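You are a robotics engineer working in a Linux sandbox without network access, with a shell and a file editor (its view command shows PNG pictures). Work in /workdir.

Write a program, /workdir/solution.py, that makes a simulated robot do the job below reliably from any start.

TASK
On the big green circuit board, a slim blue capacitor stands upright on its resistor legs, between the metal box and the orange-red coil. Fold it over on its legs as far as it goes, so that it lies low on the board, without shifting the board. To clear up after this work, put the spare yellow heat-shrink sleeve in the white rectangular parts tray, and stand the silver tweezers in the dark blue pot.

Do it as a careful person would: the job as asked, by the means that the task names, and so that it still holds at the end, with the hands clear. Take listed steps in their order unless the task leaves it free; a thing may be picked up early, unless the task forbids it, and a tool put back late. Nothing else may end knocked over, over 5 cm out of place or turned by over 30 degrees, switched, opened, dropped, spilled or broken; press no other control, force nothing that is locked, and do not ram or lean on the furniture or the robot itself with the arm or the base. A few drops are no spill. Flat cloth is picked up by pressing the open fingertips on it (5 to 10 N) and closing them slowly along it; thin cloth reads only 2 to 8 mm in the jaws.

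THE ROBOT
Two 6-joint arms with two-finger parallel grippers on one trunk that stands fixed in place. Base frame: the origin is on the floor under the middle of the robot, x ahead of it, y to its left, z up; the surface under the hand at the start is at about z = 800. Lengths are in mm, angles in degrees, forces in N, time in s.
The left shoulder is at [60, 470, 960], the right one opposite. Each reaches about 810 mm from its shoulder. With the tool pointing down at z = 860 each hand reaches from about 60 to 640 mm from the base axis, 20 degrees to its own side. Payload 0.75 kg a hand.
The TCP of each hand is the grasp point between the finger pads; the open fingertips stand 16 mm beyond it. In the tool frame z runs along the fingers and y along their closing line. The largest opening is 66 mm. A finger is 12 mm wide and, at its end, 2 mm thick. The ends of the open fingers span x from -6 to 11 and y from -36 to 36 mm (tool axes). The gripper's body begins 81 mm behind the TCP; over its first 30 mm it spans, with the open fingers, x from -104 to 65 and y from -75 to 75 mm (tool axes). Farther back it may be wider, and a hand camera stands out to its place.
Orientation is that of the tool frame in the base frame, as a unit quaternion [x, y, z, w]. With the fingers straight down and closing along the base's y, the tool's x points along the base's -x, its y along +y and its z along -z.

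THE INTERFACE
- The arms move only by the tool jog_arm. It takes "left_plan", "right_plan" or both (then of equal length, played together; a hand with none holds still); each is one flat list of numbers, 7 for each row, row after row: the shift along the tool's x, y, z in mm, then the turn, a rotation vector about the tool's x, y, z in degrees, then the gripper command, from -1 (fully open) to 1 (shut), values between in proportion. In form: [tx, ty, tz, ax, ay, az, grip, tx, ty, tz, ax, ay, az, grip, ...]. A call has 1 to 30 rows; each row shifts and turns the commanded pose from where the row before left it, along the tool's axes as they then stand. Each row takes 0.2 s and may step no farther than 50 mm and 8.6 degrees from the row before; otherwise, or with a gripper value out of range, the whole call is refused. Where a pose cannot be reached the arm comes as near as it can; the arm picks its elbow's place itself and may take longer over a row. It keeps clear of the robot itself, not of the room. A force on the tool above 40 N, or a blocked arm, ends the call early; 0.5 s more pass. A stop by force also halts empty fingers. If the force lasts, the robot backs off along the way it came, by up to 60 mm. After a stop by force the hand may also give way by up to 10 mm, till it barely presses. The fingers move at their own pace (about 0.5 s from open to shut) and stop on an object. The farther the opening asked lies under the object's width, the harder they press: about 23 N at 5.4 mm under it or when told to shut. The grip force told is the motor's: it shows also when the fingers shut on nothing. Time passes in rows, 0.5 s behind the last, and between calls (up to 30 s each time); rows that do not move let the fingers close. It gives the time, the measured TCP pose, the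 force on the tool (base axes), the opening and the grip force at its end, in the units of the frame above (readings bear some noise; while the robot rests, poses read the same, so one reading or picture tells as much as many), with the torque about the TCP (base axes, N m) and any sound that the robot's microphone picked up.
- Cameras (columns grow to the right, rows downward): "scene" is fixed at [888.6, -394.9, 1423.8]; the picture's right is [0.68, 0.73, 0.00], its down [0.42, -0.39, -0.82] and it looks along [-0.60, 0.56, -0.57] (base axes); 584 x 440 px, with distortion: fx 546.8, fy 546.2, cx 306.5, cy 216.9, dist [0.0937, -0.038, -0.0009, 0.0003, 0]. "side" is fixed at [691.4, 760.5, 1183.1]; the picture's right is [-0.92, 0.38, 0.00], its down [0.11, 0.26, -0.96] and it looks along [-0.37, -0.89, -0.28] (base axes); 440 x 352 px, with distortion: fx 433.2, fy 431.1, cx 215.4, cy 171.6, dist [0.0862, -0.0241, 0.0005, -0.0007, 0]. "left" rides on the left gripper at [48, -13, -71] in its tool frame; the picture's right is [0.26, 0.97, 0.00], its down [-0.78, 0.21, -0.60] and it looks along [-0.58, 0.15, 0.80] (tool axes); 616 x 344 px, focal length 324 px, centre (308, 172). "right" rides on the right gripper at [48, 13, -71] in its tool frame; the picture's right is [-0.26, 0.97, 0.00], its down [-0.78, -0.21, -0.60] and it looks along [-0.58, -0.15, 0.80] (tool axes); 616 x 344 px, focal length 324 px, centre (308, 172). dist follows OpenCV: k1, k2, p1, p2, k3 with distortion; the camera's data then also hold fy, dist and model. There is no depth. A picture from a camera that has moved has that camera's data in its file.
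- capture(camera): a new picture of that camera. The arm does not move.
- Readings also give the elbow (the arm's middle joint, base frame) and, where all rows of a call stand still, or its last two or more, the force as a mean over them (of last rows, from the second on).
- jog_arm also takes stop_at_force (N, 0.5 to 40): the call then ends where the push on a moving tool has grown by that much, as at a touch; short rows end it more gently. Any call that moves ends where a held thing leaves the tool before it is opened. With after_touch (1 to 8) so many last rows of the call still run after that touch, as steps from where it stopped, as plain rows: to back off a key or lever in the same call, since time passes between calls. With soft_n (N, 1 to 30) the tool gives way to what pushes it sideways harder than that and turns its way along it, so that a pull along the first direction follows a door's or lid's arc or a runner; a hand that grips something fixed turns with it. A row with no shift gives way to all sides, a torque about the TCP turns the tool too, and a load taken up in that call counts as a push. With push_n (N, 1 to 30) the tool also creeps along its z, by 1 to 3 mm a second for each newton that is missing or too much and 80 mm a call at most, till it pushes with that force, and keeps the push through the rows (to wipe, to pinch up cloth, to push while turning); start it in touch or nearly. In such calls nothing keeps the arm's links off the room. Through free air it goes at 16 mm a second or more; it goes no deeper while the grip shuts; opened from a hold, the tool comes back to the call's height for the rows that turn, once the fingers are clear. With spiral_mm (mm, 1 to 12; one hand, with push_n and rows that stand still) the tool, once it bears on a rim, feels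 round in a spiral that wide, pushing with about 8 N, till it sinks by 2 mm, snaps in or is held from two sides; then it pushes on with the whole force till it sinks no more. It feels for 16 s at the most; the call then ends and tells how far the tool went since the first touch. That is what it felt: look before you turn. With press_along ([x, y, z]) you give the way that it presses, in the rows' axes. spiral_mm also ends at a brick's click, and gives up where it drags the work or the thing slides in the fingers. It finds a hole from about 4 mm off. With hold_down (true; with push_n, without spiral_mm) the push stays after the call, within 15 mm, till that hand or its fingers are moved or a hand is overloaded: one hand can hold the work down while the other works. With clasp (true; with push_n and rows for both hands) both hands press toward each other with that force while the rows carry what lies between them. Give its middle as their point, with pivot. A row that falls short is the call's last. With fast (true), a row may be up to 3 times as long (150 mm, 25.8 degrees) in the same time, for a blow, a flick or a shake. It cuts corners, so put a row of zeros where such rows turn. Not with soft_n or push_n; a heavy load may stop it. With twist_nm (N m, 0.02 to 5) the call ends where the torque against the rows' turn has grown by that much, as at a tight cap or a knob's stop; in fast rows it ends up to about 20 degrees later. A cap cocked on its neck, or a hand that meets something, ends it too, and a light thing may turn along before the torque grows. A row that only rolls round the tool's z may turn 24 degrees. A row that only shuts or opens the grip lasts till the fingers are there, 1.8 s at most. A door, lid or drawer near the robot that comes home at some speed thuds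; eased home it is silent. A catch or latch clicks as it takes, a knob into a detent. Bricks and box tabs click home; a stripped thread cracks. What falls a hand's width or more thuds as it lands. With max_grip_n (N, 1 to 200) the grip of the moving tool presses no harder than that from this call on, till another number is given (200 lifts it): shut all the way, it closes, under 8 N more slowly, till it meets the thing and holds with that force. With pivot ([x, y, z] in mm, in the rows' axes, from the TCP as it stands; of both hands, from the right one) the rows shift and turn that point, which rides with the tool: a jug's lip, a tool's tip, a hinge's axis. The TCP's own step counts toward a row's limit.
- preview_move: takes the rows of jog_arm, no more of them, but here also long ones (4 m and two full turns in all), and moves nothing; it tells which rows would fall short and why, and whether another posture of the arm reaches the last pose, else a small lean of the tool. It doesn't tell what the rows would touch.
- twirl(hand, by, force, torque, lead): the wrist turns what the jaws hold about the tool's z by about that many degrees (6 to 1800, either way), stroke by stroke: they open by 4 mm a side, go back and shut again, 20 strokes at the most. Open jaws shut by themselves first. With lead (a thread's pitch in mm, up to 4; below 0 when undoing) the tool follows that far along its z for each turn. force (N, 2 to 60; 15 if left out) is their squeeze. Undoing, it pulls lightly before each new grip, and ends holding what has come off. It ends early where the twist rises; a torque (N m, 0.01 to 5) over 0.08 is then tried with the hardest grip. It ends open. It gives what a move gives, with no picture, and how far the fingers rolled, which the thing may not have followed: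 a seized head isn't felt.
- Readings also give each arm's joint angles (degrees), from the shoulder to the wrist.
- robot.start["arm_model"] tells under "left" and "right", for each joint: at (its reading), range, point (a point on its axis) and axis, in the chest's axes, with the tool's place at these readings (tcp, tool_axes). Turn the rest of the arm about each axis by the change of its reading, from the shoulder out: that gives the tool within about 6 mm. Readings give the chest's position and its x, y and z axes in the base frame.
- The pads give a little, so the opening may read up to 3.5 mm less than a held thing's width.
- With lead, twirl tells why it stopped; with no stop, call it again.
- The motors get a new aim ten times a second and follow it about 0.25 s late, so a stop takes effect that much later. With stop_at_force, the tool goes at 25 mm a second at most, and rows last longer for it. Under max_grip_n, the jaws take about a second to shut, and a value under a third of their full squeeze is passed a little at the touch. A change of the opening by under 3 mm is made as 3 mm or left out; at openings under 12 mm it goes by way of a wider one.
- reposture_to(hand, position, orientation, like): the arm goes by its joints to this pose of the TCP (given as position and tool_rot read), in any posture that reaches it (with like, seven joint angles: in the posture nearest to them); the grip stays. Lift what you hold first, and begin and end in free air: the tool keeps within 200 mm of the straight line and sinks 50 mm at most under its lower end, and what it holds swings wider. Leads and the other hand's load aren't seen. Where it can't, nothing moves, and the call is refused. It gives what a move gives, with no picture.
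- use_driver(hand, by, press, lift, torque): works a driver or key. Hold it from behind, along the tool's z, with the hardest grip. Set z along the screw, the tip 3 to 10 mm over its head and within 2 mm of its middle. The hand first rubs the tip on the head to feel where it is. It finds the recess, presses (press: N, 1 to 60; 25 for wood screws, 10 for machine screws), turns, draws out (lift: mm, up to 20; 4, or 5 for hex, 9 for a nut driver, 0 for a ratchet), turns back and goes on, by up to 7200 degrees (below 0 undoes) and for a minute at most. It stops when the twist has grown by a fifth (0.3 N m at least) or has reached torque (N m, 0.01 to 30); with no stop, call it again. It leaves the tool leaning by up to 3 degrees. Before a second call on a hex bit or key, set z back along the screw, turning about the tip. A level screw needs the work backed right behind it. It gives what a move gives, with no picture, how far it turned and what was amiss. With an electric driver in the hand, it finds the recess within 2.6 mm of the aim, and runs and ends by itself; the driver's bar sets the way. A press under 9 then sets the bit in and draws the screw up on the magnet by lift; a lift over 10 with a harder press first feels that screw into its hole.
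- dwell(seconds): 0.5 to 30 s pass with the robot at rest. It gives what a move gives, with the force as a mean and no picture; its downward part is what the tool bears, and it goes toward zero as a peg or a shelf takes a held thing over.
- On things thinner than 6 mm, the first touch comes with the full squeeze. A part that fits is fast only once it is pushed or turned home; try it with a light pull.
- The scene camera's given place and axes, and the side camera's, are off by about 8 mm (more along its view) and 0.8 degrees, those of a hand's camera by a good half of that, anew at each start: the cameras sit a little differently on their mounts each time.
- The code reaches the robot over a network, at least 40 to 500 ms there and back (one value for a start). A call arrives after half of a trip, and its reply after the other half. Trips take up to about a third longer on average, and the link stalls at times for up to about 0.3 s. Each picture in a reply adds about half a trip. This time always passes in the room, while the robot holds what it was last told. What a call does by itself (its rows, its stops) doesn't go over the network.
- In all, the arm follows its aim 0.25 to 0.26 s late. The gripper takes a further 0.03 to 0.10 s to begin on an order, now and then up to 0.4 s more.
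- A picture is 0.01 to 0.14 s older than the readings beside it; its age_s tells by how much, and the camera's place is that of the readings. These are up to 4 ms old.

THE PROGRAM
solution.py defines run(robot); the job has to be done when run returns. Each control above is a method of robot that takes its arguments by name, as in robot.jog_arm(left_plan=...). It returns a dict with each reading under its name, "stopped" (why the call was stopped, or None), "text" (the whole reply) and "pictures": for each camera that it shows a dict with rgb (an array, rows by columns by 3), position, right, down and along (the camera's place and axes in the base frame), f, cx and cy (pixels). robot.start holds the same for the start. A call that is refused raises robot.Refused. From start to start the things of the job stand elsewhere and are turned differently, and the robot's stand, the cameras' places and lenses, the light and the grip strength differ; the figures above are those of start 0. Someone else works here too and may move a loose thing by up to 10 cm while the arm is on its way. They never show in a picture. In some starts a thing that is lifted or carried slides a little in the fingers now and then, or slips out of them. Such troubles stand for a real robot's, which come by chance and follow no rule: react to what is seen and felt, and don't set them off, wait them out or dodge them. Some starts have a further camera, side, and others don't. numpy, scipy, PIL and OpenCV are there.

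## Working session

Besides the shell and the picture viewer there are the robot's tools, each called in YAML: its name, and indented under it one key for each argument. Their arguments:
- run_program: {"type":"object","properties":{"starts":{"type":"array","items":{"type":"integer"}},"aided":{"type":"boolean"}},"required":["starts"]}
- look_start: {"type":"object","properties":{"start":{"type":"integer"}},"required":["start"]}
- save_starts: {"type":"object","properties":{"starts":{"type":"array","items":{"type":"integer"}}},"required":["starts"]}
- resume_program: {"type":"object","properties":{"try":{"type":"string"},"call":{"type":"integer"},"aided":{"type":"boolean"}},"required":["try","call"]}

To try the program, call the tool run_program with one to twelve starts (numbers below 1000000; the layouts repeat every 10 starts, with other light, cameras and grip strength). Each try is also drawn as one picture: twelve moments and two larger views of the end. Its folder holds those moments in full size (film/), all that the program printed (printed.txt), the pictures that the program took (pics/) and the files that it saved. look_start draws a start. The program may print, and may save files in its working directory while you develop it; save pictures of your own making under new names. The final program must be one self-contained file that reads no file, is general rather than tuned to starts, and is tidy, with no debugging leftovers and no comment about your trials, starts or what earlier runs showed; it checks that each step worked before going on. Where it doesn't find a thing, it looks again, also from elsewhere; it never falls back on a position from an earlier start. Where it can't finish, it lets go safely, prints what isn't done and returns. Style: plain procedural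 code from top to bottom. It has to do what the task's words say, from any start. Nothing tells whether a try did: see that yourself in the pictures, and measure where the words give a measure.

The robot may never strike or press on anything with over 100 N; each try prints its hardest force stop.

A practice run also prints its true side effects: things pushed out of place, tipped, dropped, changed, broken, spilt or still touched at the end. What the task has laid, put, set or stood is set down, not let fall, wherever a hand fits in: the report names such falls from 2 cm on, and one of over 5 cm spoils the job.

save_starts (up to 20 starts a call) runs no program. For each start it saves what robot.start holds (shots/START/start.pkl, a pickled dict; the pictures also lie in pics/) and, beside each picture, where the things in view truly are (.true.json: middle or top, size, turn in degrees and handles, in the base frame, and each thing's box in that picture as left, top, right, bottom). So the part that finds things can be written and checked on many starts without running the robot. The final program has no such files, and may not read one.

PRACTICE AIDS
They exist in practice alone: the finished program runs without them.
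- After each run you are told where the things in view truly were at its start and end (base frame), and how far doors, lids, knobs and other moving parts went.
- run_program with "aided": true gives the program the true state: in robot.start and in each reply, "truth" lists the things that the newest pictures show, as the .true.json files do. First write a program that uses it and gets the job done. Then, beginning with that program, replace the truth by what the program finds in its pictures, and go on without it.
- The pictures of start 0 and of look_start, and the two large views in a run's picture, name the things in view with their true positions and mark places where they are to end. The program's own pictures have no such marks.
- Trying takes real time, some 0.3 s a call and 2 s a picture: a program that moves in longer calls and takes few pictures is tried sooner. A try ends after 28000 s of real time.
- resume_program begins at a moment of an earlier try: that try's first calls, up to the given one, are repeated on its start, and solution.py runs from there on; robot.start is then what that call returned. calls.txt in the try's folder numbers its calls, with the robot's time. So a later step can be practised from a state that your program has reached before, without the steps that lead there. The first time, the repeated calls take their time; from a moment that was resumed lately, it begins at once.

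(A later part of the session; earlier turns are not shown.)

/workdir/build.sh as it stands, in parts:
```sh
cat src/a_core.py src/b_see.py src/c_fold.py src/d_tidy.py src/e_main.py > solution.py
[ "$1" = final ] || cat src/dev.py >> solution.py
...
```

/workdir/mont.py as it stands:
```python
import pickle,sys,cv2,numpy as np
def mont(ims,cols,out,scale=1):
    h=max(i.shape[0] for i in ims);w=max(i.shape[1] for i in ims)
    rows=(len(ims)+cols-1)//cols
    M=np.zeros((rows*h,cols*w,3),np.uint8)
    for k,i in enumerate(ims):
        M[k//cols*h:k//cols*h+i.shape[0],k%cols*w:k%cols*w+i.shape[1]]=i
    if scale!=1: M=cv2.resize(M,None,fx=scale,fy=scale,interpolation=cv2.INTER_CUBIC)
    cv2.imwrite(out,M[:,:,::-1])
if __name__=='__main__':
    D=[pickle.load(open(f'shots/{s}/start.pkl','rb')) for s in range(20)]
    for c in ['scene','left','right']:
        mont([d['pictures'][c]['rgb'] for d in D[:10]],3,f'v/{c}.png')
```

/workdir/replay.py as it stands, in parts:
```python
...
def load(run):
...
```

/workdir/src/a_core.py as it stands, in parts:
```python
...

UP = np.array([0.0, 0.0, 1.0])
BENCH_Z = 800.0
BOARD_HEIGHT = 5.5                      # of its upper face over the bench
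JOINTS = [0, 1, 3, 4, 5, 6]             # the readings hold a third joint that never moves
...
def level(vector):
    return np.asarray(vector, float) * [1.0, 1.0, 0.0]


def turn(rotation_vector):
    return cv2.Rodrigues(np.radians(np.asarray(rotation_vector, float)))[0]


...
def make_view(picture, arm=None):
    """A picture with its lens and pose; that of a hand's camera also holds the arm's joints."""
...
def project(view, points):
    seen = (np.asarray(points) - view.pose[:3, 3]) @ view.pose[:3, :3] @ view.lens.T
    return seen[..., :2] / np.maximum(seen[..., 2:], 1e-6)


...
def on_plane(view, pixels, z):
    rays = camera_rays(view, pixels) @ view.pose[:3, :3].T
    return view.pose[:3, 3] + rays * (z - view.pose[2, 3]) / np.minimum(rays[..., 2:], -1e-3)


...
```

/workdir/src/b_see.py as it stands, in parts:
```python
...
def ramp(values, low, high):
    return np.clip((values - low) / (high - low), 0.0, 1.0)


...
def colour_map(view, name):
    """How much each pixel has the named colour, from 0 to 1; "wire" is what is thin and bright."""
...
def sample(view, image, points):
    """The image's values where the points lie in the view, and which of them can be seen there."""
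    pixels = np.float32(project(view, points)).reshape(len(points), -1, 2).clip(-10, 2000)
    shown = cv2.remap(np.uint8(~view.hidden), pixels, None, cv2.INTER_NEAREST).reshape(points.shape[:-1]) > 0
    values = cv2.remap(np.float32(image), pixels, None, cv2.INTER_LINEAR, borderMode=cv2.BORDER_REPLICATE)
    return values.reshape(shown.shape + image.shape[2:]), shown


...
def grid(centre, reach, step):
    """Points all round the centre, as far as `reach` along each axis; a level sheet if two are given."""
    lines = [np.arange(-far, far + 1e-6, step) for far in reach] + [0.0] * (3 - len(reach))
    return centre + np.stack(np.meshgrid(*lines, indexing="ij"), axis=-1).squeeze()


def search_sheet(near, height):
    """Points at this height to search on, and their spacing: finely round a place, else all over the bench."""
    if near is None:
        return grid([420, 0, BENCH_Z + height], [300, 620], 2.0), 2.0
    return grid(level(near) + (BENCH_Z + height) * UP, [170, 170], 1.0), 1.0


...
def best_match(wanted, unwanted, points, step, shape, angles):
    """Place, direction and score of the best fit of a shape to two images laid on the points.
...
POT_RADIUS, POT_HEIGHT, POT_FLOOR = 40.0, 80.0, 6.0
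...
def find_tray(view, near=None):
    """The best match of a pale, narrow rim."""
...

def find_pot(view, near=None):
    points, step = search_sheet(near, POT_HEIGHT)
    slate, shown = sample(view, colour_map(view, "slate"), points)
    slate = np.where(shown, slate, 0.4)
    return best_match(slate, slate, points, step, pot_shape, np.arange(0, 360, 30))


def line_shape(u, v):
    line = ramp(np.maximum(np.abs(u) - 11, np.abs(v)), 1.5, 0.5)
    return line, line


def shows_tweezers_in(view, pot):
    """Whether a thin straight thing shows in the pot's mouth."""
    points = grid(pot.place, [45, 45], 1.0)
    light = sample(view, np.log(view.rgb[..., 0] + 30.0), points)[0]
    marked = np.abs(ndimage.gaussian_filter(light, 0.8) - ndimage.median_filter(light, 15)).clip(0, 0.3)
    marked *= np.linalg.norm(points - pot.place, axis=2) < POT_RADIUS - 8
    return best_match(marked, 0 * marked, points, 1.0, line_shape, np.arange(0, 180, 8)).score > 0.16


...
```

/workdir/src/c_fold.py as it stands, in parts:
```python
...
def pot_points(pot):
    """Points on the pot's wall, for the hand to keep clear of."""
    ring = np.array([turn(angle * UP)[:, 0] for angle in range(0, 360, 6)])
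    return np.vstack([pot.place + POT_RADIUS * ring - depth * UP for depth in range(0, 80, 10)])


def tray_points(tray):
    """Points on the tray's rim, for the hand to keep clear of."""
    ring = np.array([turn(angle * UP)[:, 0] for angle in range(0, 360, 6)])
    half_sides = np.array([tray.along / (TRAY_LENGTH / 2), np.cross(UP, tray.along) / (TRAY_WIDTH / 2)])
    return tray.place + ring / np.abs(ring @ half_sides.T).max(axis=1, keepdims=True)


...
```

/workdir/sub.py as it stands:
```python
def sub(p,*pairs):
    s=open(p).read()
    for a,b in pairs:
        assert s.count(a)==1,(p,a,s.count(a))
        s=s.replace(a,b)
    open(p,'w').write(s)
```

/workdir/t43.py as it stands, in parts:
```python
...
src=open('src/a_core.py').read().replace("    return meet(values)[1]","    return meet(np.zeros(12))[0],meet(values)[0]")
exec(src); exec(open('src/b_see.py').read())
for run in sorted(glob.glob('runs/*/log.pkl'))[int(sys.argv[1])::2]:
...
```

```bash
cd /workdir && cp -r src src_bak_ctxN 2>/dev/null; cat replay.py; cat src/exp1.py; cat > t50.py <<'EOF'
exec(open('replay.py').read())
for f in 'b_see c_fold d_tidy'.split(): exec(open(f'src/{f}.py').read())
from mont import mont
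np.set_printoptions(precision=2)
D=pickle.load(open('pots.pkl','rb'))
f=np.array([d[4] for d in D])
def score(view,place,half=14,R=4,side=4.0,add=20.,clip=0.3):
    points = grid(place, [50, 50], 1.0)
    light = np.float32(sample(view, np.log(view.rgb+add), points)[0])
    light=ndimage.gaussian_filter(light,(0.6,0.6,0))
    inside=np.linalg.norm(points - place, axis=2) < POT_RADIUS - R
    best=0
    for angle in range(0,180,6):
        M=cv2.getRotationMatrix2D((50,50),angle,1.0)
        im=cv2.warpAffine(light,M,(101,101))
        for s in side:
            a,b=im-np.roll(im,s,0),im-np.roll(im,-s,0)
            ridge=np.clip(np.where(a*b>0,np.sign(a)*np.minimum(np.abs(a),np.abs(b)),0),-clip,clip)
            ridge=np.abs(ridge).max(2)*inside
            best=max(best,ndimage.uniform_filter1d(ridge,2*half+1,axis=1).max())
    return best
for args in ((14,4,(4,)),(14,8,(4,)),(14,8,(3,6)),(20,8,(3,6)),(20,8,(3,6),20.,0.15),(14,8,(3,6),20.,0.15),(14,8,(5,),10.,0.2)):
    s=np.array([score(v,p,*args) for _,_,v,p,_ in D])
    print(args,len(f),f.sum(),'empty',np.sort(s[~f])[-6:],'full',np.sort(s[f])[:8])
EOF
python t50.py
```

```text
import pickle,time,sys
exec(open('/workdir/src/a_core.py').read())
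import sfm
np.set_printoptions(precision=1,suppress=True,linewidth=200)
def load(run):
    L,extra=pickle.load(open(run+'/log.pkl','rb'))
    rb=SimpleNamespace(start=L[0][2]);A={h:make_arm(rb,h) for h in('left','right')};A["left"].other,A["right"].other=A["right"],A["left"]
    V={h:[make_view(rb.start['pictures'][h],A[h])] for h in A}
    for i,(n,kw,r) in enumerate(L[1:]):
        if n=='jog_arm':
            for h in A: take_readings(A[h],r)
        elif kw['camera'] in A:
            v=make_view(r['pictures'][kw['camera']],A[kw['camera']]);v.truth=r.get('truth');v.call=i+1;V[kw['camera']].append(v)
    return rb,A,V

move_joints=_mj

def job(robot):
    left, right = make_arm(robot, "left"), make_arm(robot, "right")
    left.other, right.other = right, left
    left.seen = right.seen = {}
    arm=left;park(right);survey(arm,locate_board(arm))
    tray=tray_points(search(arm, TRAY));pot=search(arm,POT);obstacles = np.vstack([pot_points(pot), tray])
    home=SimpleNamespace(place=np.array([320,300,802.]),along=np.array([0,-1.,0]))
    todo=[(-8,-24),(-8,0),(-8,-12)]*2;res={};n=0
    while todo and n<45:
        n+=1
        T=robot.capture(camera='scene')['truth']+robot.capture(camera='left')['truth']
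        try: t=[t for t in T if 'curved' in t['name']][0];l=[t for t in T if 'leaf' in t['name']][0]
        except IndexError: park(arm);continue
        d=unit(level(np.array(l['centre'])-l['pivot']));flat=t['centre'][2]<802.5
        tw=SimpleNamespace(place=level(t['centre'])+802*UP,along=d)
        at_home=np.linalg.norm(tw.place-home.place)<50 and d@home.along>0.8
        offset,lean=todo[0] if flat and at_home else (-8,0)
        pose=grasp_pose(arm,[(offset,1,lean)] if flat and at_home else [(-8,1,0),(-8,-1,0),(-8,1,20),(-8,-1,20)],tw,obstacles)[1]
        if pose is None: print('no pose');break
        g=pick_up(arm,TWEEZERS,tw,pose,obstacles)
        if g is None:
            lift_off(arm)
            if flat and at_home: res.setdefault(todo.pop(0),[]).append('F')
            continue
        if not at_home:
            lay_down(arm,TWEEZERS,moved_with(g,tw,home),40);lift_off(arm);continue
        if not flat:
            h=shifted(g,25*UP);move(arm,[make_pose(h[:3,3],turn(35*h[:3,0])@h[:3,:3])],rests=2);set_opening(arm,30);lift_off(arm);continue
        p=raised(arm,g,18);out='ok';o0=arm.opening
        for k in range(0):
            move(arm,[shifted(p,[60,0,0]),p,shifted(p,[0,60,0]),p],pace=30,rests=1)
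            if not is_holding(arm,TWEEZERS): out=240*(k+1);break
            if out=='ok' and abs(arm.opening-o0)>0.15: out='s%d'%(k+1)
        res.setdefault(todo.pop(0),[]).append(out)
        put_back(arm,TWEEZERS,g);lift_off(arm)
    print(res)
(14, 4, (4,)) 115 29 empty [0.26 0.27 0.27 0.28 0.29 0.3 ] full [0.16 0.17 0.17 0.18 0.18 0.18 0.19 0.19]
(14, 8, (4,)) 115 29 empty [0.11 0.12 0.13 0.13 0.16 0.22] full [0.16 0.16 0.17 0.17 0.18 0.18 0.19 0.19]
(14, 8, (3, 6)) 115 29 empty [0.15 0.15 0.17 0.22 0.23 0.26] full [0.17 0.18 0.18 0.19 0.24 0.26 0.28 0.29]
(20, 8, (3, 6)) 115 29 empty [0.12 0.12 0.14 0.15 0.16 0.19] full [0.13 0.15 0.15 0.16 0.23 0.23 0.24 0.28]
(20, 8, (3, 6), 20.0, 0.15) 115 29 empty [0.1  0.11 0.11 0.11 0.11 0.12] full [0.11 0.13 0.13 0.13 0.13 0.15 0.15 0.15]
(14, 8, (3, 6), 20.0, 0.15) 115 29 empty [0.14 0.14 0.14 0.14 0.14 0.15] full [0.15 0.15 0.15 0.15 0.15 0.15 0.15 0.15]
(14, 8, (5,), 10.0, 0.2) 115 29 empty [0.16 0.17 0.17 0.18 0.18 0.19] full [0.18 0.18 0.18 0.2  0.2  0.2  0.2  0.2 ]
```

```bash
cd /workdir && cat >> t50.py <<'EOF'
keep=np.array([score(v,p,14,8,(4,)) for _,_,v,p,_ in D])
idx=[i for i in np.argsort(keep) if f[i]][:7]+[i for i in np.argsort(-keep) if not f[i]][:7]
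ims=[]
for i in idx:
    _,_,v,p,_=D[i];im=np.uint8(np.clip(sample(v,v.rgb,grid(p,[60,60],0.5))[0]*1.5,0,255)).copy();cv2.putText(im,'%s %d %.2f'%(D[i][0][5:],D[i][1],keep[i]),(3,14),0,0.45,(255,0,0),1);cv2.circle(im,(120,120),64,(0,255,0),1);ims.append(im)
mont(ims,7,'v/a.png')
EOF
sed -i 's/^for args in .*/for args in ():/' t50.py; python t50.py
```

```text
(no output)
```

View /workdir/v/a.png

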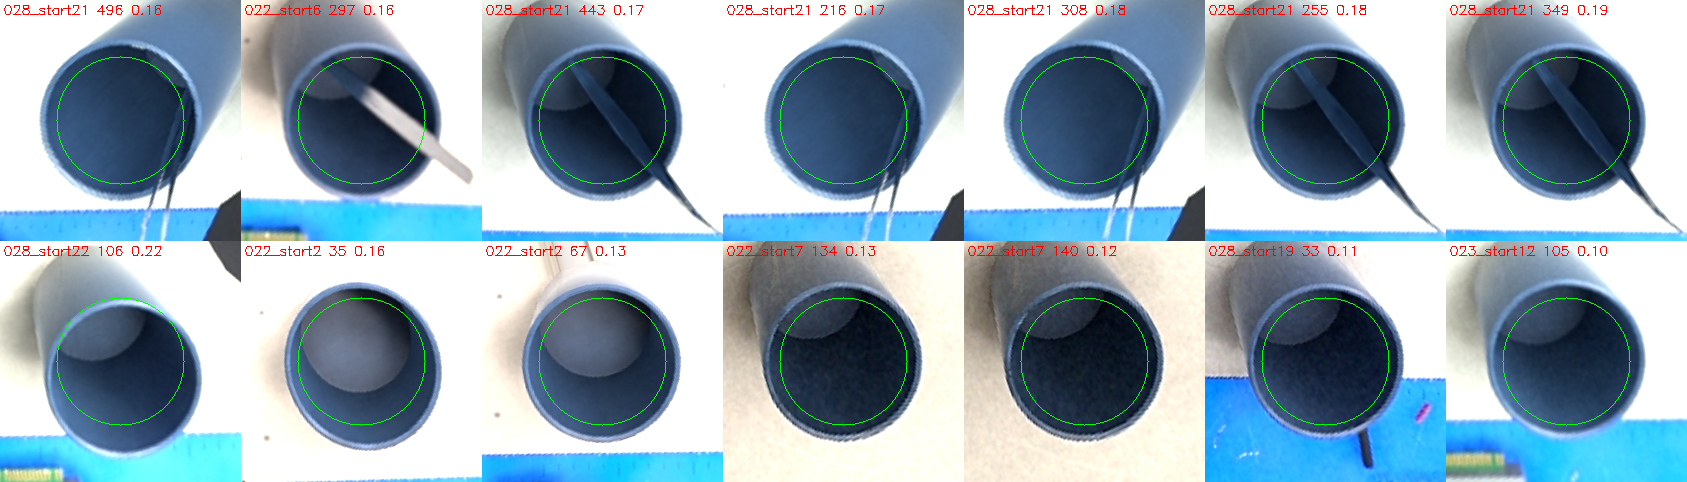

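```bash
cd /workdir && cat > t51.py <<'EOF'
exec(open('replay.py').read())
for f in 'b_see c_fold d_tidy'.split(): exec(open(f'src/{f}.py').read())
from mont import mont
np.set_printoptions(precision=2)
D=pickle.load(open('pots.pkl','rb'))
f=np.array([d[4] for d in D])
RING = np.array([turn(angle * UP)[:, 0] for angle in range(0, 360, 6)])
def centre_pot(view, rough, r=(35.5,38.5),s=0.15):
    middles = grid(rough, [12, 12], 0.5).reshape(-1, 1, 3)
    light = np.log(view.rgb.sum(axis=2) + 30.0)
    inner, outer = (sample(view, light, middles + radius * RING)[0] for radius in r)
    sc=np.tanh((outer - inner) / s).mean(axis=1)
    return middles[sc.argmax(), 0],sc.max()
if __name__=='__main__':
  for r in ((34,37),(35,38),(35.5,38.5),(36,39),(35,39),(36,38)):
    R=[centre_pot(v,p,r) for _,_,v,p,_ in D]
    d=np.array([np.linalg.norm(c-x[3]) for (c,s),x in zip(R,D)]);s=np.array([s for c,s in R])
    print(r,np.percentile(d,[50,90,100]),np.percentile(s,[0,10,50,90]))
  R=[centre_pot(v,p) for _,_,v,p,_ in D]
  d=np.array([np.linalg.norm(c-x[3]) for (c,s),x in zip(R,D)]);s=np.array([s for c,s in R])
  idx=list(np.argsort(-d)[:7])+list(np.argsort(s)[:7])
  ims=[]
  for i in idx:
    _,_,v,p,_=D[i];im=np.uint8(np.clip(sample(v,v.rgb,grid(R[i][0],[60,60],0.5))[0]*1.5,0,255)).copy();cv2.putText(im,'%s %d %.1f %.2f'%(D[i][0][5:],D[i][1],d[i],s[i]),(3,14),0,0.45,(255,0,0),1);cv2.circle(im,(120,120),68,(0,255,0),1);ims.append(im)
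  mont(ims,7,'v/a.png')
EOF
python t51.py
```

```text
(34, 37) [1.   2.5  9.12] [0.45 0.91 0.99 1.  ]
(35, 38) [1.12 2.62 9.34] [0.47 0.98 1.   1.  ]
(35.5, 38.5) [1.41 3.06 9.49] [0.47 0.98 1.   1.  ]
(36, 39) [2.   3.16 9.66] [0.48 0.98 0.99 1.  ]
(35, 39) [1.8  3.19 9.66] [0.5  0.99 1.   1.  ]
(36, 38) [1.12 2.92 9.34] [0.45 0.96 0.99 1.  ]
```

View /workdir/v/a.png

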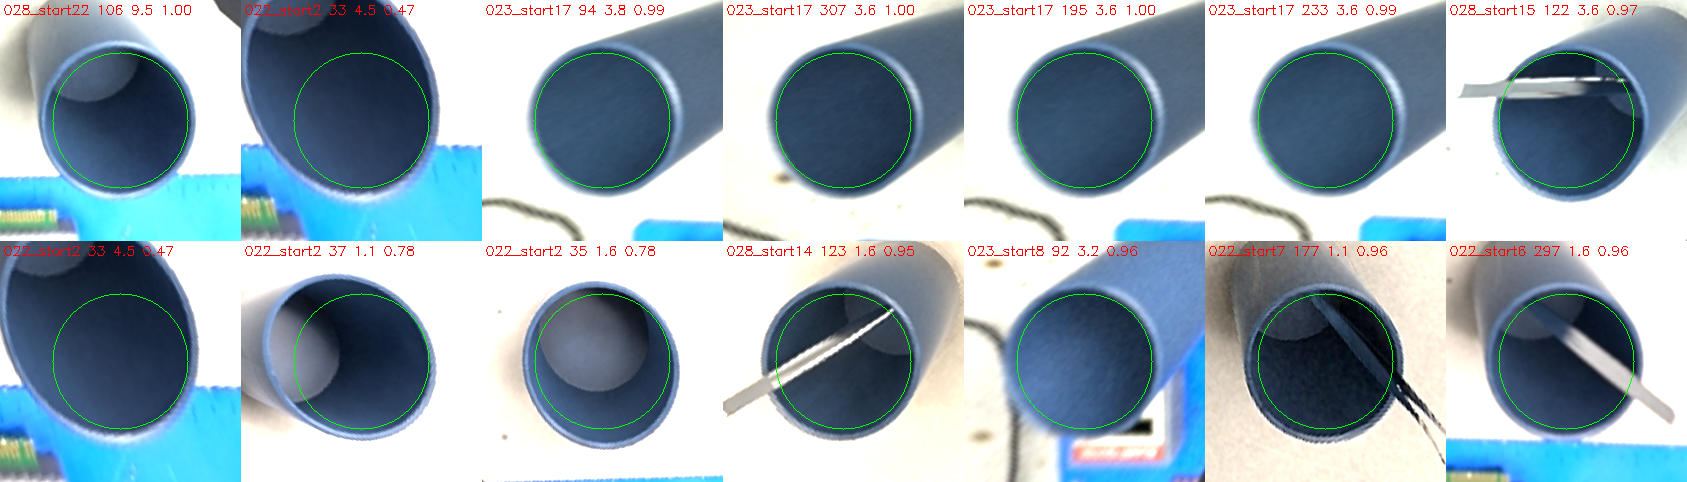

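```bash
cd /workdir && cat > t52.py <<'EOF'
exec(open('t51.py').read().split("if __name__")[0])
D=[d for d in D if not (d[0].endswith('022_start2') and d[1]<40)]
f=np.array([d[4] for d in D])
C=[centre_pot(v,p,(34.5,37.5))[0] for _,_,v,p,_ in D]
def score(view,place,mode,half=11,R=8,clip=0.3,add=30.,med=15):
    points = grid(place, [45, 45], 1.0)
    light = sample(view, np.log(view.rgb+add), points)[0]
    marked = np.abs(ndimage.gaussian_filter(light, (0.8,0.8,0)) - ndimage.median_filter(light, (med,med,1)))
    marked={'r':marked[...,0],'max':marked.max(2),'mean':marked.mean(2),'b':marked[...,2]}[mode].clip(0,clip)
    marked *= np.linalg.norm(points - place, axis=2) < POT_RADIUS - R
    def shape(u,v):
        line = ramp(np.maximum(np.abs(u) - half, np.abs(v)), 1.5, 0.5);return line,line
    return best_match(marked, 0 * marked, points, 1.0, shape, np.arange(0, 180, 8)).score
def score2(view,place,half=14,R=8,s=4,add=20.,clip=0.3):
    ring=np.array([turn(a*UP)[:,0] for a in range(0,180,6)])
    light=cv2.GaussianBlur(np.log(view.rgb.sum(2)/3+add),(0,0),0.6)
    best=0
    for along in ring:
        points=place+grid(np.zeros(3),[40,40],1.0)@np.array([along,np.cross(UP,along),UP])
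        im=sample(view,light,points)[0]
        a,b=im-np.roll(im,s,1),im-np.roll(im,-s,1)
        ridge=np.sqrt((a*b).clip(0)).clip(0,clip)*(np.linalg.norm(points-place,axis=2)<POT_RADIUS-R)
        best=max(best,ndimage.uniform_filter1d(ridge,2*half+1,axis=0).max())
    return best
for fn,args in ((score,('r',11,8,.3)),(score,('mean',11,8,.3,10.)),(score,('max',14,8,.2,10.)),(score,('b',14,8,.2,20.)),(score2,(14,8,4)),(score2,(14,8,5)),(score2,(18,8,5)),(score2,(14,10,4)),(score2,(18,8,5,20.,.2))):
    s=np.array([fn(v,p,*args) for (_,_,v,_,_),p in zip(D,C)])
    print(args,len(f),f.sum(),'empty',np.sort(s[~f])[-6:],'full',np.sort(s[f])[:8])
EOF
python t52.py
```

```text
('r', 11, 8, 0.3) 112 29 empty [0.1  0.1  0.1  0.1  0.1  0.11] full [0.1  0.1  0.11 0.11 0.13 0.13 0.13 0.14]
('mean', 11, 8, 0.3, 10.0) 112 29 empty [0.16 0.17 0.17 0.17 0.18 0.19] full [0.16 0.17 0.17 0.18 0.2  0.2  0.21 0.21]
('max', 14, 8, 0.2, 10.0) 112 29 empty [0.16 0.16 0.16 0.16 0.17 0.18] full [0.16 0.17 0.17 0.18 0.18 0.18 0.18 0.19]
('b', 14, 8, 0.2, 20.0) 112 29 empty [0.11 0.11 0.11 0.11 0.11 0.12] full [0.13 0.14 0.14 0.14 0.14 0.14 0.14 0.14]
(14, 8, 4) 112 29 empty [0.17 0.17 0.18 0.18 0.19 0.19] full [0.19 0.2  0.2  0.21 0.21 0.23 0.24 0.24]
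(14, 8, 5) 112 29 empty [0.21 0.21 0.21 0.22 0.22 0.22] full [0.18 0.19 0.19 0.19 0.21 0.24 0.26 0.26]
(18, 8, 5) 112 29 empty [0.16 0.17 0.17 0.18 0.18 0.18] full [0.18 0.18 0.18 0.18 0.21 0.23 0.23 0.24]
(14, 10, 4) 112 29 empty [0.17 0.17 0.18 0.18 0.19 0.19] full [0.18 0.19 0.19 0.19 0.2  0.22 0.24 0.24]
(18, 8, 5, 20.0, 0.2) 112 29 empty [0.15 0.15 0.15 0.16 0.16 0.16] full [0.16 0.17 0.17 0.17 0.18 0.18 0.19 0.2 ]
```

```bash
cd /workdir && cat > t53.py <<'EOF'
exec(open('t52.py').read().split("def score(")[0])
def score(view,place,mode,half=11,R=8,clip=0.3,add=30.,med=15,fl=4):
    points = grid(place, [45, 45], 1.0)
    light = ndimage.gaussian_filter(sample(view, np.log(view.rgb+add), points)[0],(0.7,0.7,0))
    marked = np.abs(light - ndimage.median_filter(light, (med,med,1)))
    marked={'r':marked[...,0],'max':marked.max(2),'mean':marked.mean(2),'b':marked[...,2]}[mode].clip(0,clip)
    floor=on_plane(view,project(view,points),BENCH_Z+POT_FLOOR)
    marked *= (np.linalg.norm(points - place, axis=2) < POT_RADIUS - R)&(np.linalg.norm(level(floor-place),axis=2)>POT_RADIUS+fl)
    def shape(u,v):
        line = ramp(np.maximum(np.abs(u) - half, np.abs(v)), 1.5, 0.5);return line,line
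    return best_match(marked, 0 * marked, points, 1.0, shape, np.arange(0, 180, 8)).score
for fn,args in ((score,('r',11,8,.3)),(score,('mean',11,8,.3)),(score,('mean',11,8,.3,30.,15,-100)),(score,('mean',11,8,.3,20.,21)),(score,('max',11,8,.3,20.)),(score,('b',11,8,.3,20.)),(score,('mean',11,10,.3,30.)),(score,('mean',11,8,.3,30.,15,8))):
    s=np.array([fn(v,p,*args) for (_,_,v,_,_),p in zip(D,C)])
    print(args,len(f),f.sum(),'empty',np.sort(s[~f])[-6:],'full',np.sort(s[f])[:8])
EOF
python t53.py
```

```text
('r', 11, 8, 0.3) 112 29 empty [0.05 0.05 0.05 0.05 0.06 0.06] full [0.11 0.11 0.12 0.12 0.12 0.12 0.13 0.14]
('mean', 11, 8, 0.3) 112 29 empty [0.04 0.04 0.04 0.04 0.05 0.05] full [0.12 0.12 0.12 0.12 0.13 0.13 0.13 0.14]
('mean', 11, 8, 0.3, 30.0, 15, -100) 112 29 empty [0.11 0.11 0.11 0.11 0.11 0.11] full [0.12 0.12 0.12 0.12 0.13 0.14 0.15 0.15]
('mean', 11, 8, 0.3, 20.0, 21) 112 29 empty [0.08 0.08 0.09 0.09 0.1  0.12] full [0.13 0.13 0.13 0.13 0.19 0.2  0.21 0.21]
('max', 11, 8, 0.3, 20.0) 112 29 empty [0.07 0.07 0.07 0.08 0.08 0.09] full [0.15 0.15 0.15 0.15 0.17 0.17 0.17 0.18]
('b', 11, 8, 0.3, 20.0) 112 29 empty [0.05 0.05 0.05 0.05 0.06 0.06] full [0.14 0.14 0.14 0.15 0.15 0.16 0.16 0.16]
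('mean', 11, 10, 0.3, 30.0) 112 29 empty [0.04 0.04 0.04 0.04 0.04 0.05] full [0.12 0.12 0.12 0.12 0.12 0.13 0.13 0.14]
('mean', 11, 8, 0.3, 30.0, 15, 8) 112 29 empty [0.04 0.04 0.04 0.04 0.05 0.05] full [0.12 0.12 0.12 0.12 0.13 0.13 0.13 0.13]
```

```bash
cd /workdir && cat > edit1.py <<'EOF'
from sub import sub
sub('src/a_core.py',
('UP = np.array([0.0, 0.0, 1.0])\n','UP = np.array([0.0, 0.0, 1.0])\nRING = Rotation.from_rotvec(np.outer(range(0, 360, 6), UP), degrees=True).apply([1.0, 0.0, 0.0])\n'))
sub('src/b_see.py',
('''def find_pot(view, near=None):
    points, step = search_sheet(near, POT_HEIGHT)
    slate, shown = sample(view, colour_map(view, "slate"), points)
    slate = np.where(shown, slate, 0.4)
    return best_match(slate, slate, points, step, pot_shape, np.arange(0, 360, 30))
''','''def find_pot(view, near=None):
    """The best match of a slate-blue disc, centred on the inner edge of its rim, which is lighter than the hollow."""
    points, step = search_sheet(near, POT_HEIGHT)
    slate, shown = sample(view, colour_map(view, "slate"), points)
    slate = np.where(shown, slate, 0.4)
    pot = best_match(slate, slate, points, step, pot_shape, np.arange(0, 360, 30))
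    middles, light = grid(pot.place, [12, 12], 0.5).reshape(-1, 1, 3), np.log(view.rgb.sum(axis=2) + 30.0)
    hollow, rim = (sample(view, light, middles + (POT_RADIUS - inset) * RING)[0] for inset in (5.5, 2.5))
    pot.place = middles[np.tanh((rim - hollow) / 0.15).mean(axis=1).argmax(), 0]
    return pot
'''),
('''    """Whether a thin straight thing shows in the pot's mouth."""
    points = grid(pot.place, [45, 45], 1.0)
    light = sample(view, np.log(view.rgb[..., 0] + 30.0), points)[0]
    marked = np.abs(ndimage.gaussian_filter(light, 0.8) - ndimage.median_filter(light, 15)).clip(0, 0.3)
    marked *= np.linalg.norm(points - pot.place, axis=2) < POT_RADIUS - 8
    return best_match(marked, 0 * marked, points, 1.0, line_shape, np.arange(0, 180, 8)).score > 0.16
''','''    """Whether a thin straight thing shows in the pot's mouth, against its plain inner wall."""
    points = grid(pot.place, [45, 45], 1.0)
    floor = on_plane(view, project(view, points), BENCH_Z + POT_FLOOR)
    wall = ((np.linalg.norm(points - pot.place, axis=2) < POT_RADIUS - 8)
            & (np.linalg.norm(level(floor - pot.place), axis=2) > POT_RADIUS + 4))
    light = ndimage.gaussian_filter(sample(view, np.log(view.rgb[..., 2] + 20.0), points)[0], 0.7)
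    marked = np.abs(light - ndimage.median_filter(light, 15)).clip(0, 0.3) * wall
    return best_match(marked, 0 * marked, points, 1.0, line_shape, np.arange(0, 180, 8)).score > 0.1
'''))
sub('src/c_fold.py',
('''    ring = np.array([turn(angle * UP)[:, 0] for angle in range(0, 360, 6)])
    return np.vstack([pot.place + POT_RADIUS * ring - depth * UP''','''    return np.vstack([pot.place + POT_RADIUS * RING - depth * UP'''),
('''    ring = np.array([turn(angle * UP)[:, 0] for angle in range(0, 360, 6)])
    half_sides''','''    half_sides'''),
('tray.place + ring / np.abs(ring @','tray.place + RING / np.abs(RING @'))
EOF
python edit1.py && cat > t54.py <<'EOF'
# scene-camera scores and steadiness for tray and pot during the tidy phase
exec(open('replay.py').read())
for f in 'b_see c_fold d_tidy'.split(): exec(open(f'src/{f}.py').read())
import glob
np.set_printoptions(precision=1)
for run in sorted(glob.glob('runs/02[89]*')):
    try: L,N=pickle.load(open(run+'/log.pkl','rb'))
    except Exception: continue
    T=L[0][2]['truth']
    tray=[t for t in T if 'parts tray' in t['name'] or 'rectangular' in t['name']][0];pot=[t for t in T if ' pot' in t['name'] or 'cup' in t['name']]
    out=[]
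    for i,(n,kw,r) in enumerate(L):
        if n=='capture' and kw['camera']=='scene':
            v=make_view(r['pictures']['scene']);m=find_tray(v,np.array(tray['centre']))
            out.append('%d:%.2f%s'%(i,m.score,(m.place-tray['centre'])[:2].round().astype(int)))
    print(run,*out)
EOF
python t54.py
```

```text
Traceback (most recent call last):
  File "/workdir/t54.py", line 14, in <module>
    v=make_view(r['pictures']['scene']);m=find_tray(v,np.array(tray['centre']))
                                                               ~~~~^^^^^^^^^^
KeyError: 'centre'
```

```bash
cd /workdir && python - <<'EOF'
import pickle
L,N=pickle.load(open('runs/028_start21/log.pkl','rb'))
for t in L[0][2]['truth']: print({k:v for k,v in t.items() if k!='box'})
EOF
```

```text
{'name': 'upright blue capacitor', 'centre': [663.0, 161.0, 824.0], 'handles': [[663.0, 162.0, 828.0]], 'moves': 'turns', 'axis': [0.0, 1.0, 0.0], 'pivot': [663.0, 157.0, 806.0], 'now': -0.0, 'shut_open': [0.0, 68.0]}
{'name': 'wide heat-shrink sleeve', 'centre': [410.0, 270.0, 803.0], 'size': [7.0, 7.0, 32.0], 'yaw': -90.0, 'tilt': 90, 'foot_top_z': [800.0, 807.0]}
{'name': 'white parts tray', 'top': [380.0, 150.0, 803.0], 'size': [76.0, 102.0], 'yaw': -90.0}
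{'name': 'curved tweezers', 'centre': [336.0, 26.0, 801.0], 'size': [121.0, 10.0, 2.0], 'yaw': -164.0, 'tilt': 0, 'foot_top_z': [800.0, 802.0]}
{'name': 'tool pot', 'centre': [374.0, -86.0, 840.0], 'size': [80.0, 80.0, 80.0], 'yaw': -68.0, 'tilt': 0, 'foot_top_z': [800.0, 880.0]}
{'name': 'tweezers leaf', 'centre': [335.0, 26.0, 805.0], 'moves': 'turns', 'axis': [0.27, -0.96, 0.0], 'pivot': [297.0, 15.0, 802.0], 'now': 5.0, 'shut_open': [5.0, 0.0]}
{'name': 'cement resistor', 'centre': [362.0, 150.0, 806.0], 'size': [45.0, 6.0, 6.0], 'yaw': -96.0, 'tilt': 0, 'foot_top_z': [803.0, 809.0]}
{'name': 'cement resistor', 'centre': [386.0, 150.0, 806.0], 'size': [45.0, 6.0, 6.0], 'yaw': -82.0, 'tilt': 0, 'foot_top_z': [803.0, 809.0]}
{'name': 'white parts tray', 'centre': [380.0, 150.0, 807.0], 'size': [84.0, 110.0, 14.0], 'yaw': -90.0, 'tilt': 0, 'foot_top_z': [800.0, 814.0]}
{'name': 'two-amp ceramic fuse', 'centre': [410.0, 136.0, 806.0], 'size': [20.0, 5.0, 5.0], 'yaw': -70.0, 'tilt': 0, 'foot_top_z': [803.0, 808.0]}
{'name': 'fine heat-shrink sleeve', 'centre': [510.0, -2.0, 803.0], 'size': [2.0, 2.0, 22.0], 'yaw': -15.0, 'tilt': 90, 'foot_top_z': [802.0, 804.0]}
{'name': 'wide heat-shrink sleeve', 'centre': [534.0, -72.0, 805.0], 'size': [7.0, 7.0, 32.0], 'yaw': -80.0, 'tilt': 90, 'foot_top_z': [802.0, 809.0]}
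{'name': 'one-amp ceramic fuse', 'centre': [416.0, 166.0, 806.0], 'size': [20.0, 5.0, 5.0], 'yaw': -90.0, 'tilt': 0, 'foot_top_z': [803.0, 808.0]}
{'name': 'thin heat-shrink sleeve', 'centre': [538.0, -2.0, 803.0], 'size': [3.0, 3.0, 26.0], 'yaw': -70.0, 'tilt': 90, 'foot_top_z': [802.0, 805.0]}
{'name': 'solid-core audio wire', 'centre': [581.0, -122.0, 803.0], 'size': [79.0, 20.0, 2.0], 'yaw': -90.0, 'tilt': 0, 'foot_top_z': [802.0, 803.0]}
{'name': 'processor chip', 'centre': [600.0, 8.0, 811.0], 'size': [52.0, 15.0, 3.0], 'yaw': -90.0, 'tilt': 0, 'foot_top_z': [810.0, 813.0]}
```

```bash
cd /workdir && sed -i "s/if 'parts tray' in t\['name'\] or 'rectangular' in t\['name'\]\]/if 'parts tray' in t['name'] and 'centre' in t]/" t54.py && python t54.py
```

```text
runs/028_start13 1:0.39[-25   1] 19:0.40[-25   1] 30:0.40[-25   1] 61:0.40[-25   1] 66:0.40[-25   1] 92:0.36[-38  -9] 96:0.40[-24   4] 114:0.35[-38  -9] 132:0.23[-25   3]
runs/028_start14 1:0.69[-4  4] 19:0.65[-4  4] 30:0.66[-4  4] 62:0.65[-4  4] 67:0.65[-4  4] 94:0.68[-3  4] 98:0.64[-3  4] 114:0.64[-3  4]
runs/028_start15 1:0.70[13 -4] 19:0.70[13 -4] 30:0.70[13 -4] 61:0.69[13 -4] 66:0.70[13 -4] 93:0.68[12 -5] 97:0.68[12 -5] 113:0.69[12 -5]
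runs/028_start19 1:0.56[3 4] 19:0.57[3 4] 30:0.57[3 4] 61:0.57[3 4] 66:0.56[3 4] 92:0.57[0 3] 96:0.56[0 3] 111:0.49[0 4]
runs/028_start21 1:0.64[8 3] 19:0.59[8 3] 30:0.59[8 3] 61:0.59[8 3] 66:0.59[8 3] 93:0.67[7 3] 97:0.58[7 3] 122:0.67[7 3] 132:0.58[7 3] 148:0.58[7 3] 164:0.58[7 3] 170:0.58[7 3] 217:0.67[7 3] 223:0.58[7 3] 256:0.58[7 3] 262:0.58[7 3] 309:0.67[7 3] 315:0.58[7 3] 350:0.58[7 3] 356:0.58[7 3] 403:0.68[7 3] 409:0.58[7 3] 444:0.58[7 3] 450:0.58[7 3] 497:0.68[7 3] 503:0.59[7 3] 538:0.58[7 3] 544:0.58[7 3]
runs/028_start22 1:0.66[-12  -3] 19:0.62[-12  -3] 30:0.62[-12  -3] 63:0.61[-12  -3] 68:0.62[-12  -3] 96:0.63[-12  -2] 100:0.62[-12  -2] 107:0.62[-12  -2] 125:0.62[-12  -2] 151:0.62[-12  -2] 169:0.62[-12  -2]
runs/029_start13 2:0.39[-25   1] 13:0.41[-25   1] 18:0.40[-25   1] 23:0.40[-25   1] 43:0.41[-25   1] 56:0.42[-25   1] 76:0.41[-25   1] 89:0.42[-25   1] 109:0.41[-25   1]
runs/029_start15 2:0.70[13 -4] 13:0.70[13 -4] 18:0.70[13 -4] 23:0.70[13 -4] 38:0.71[13 -4] 57:0.70[13 -4] 71:0.70[13 -4] 88:0.70[13 -4] 105:0.70[13 -4] 124:0.70[13 -4]
```

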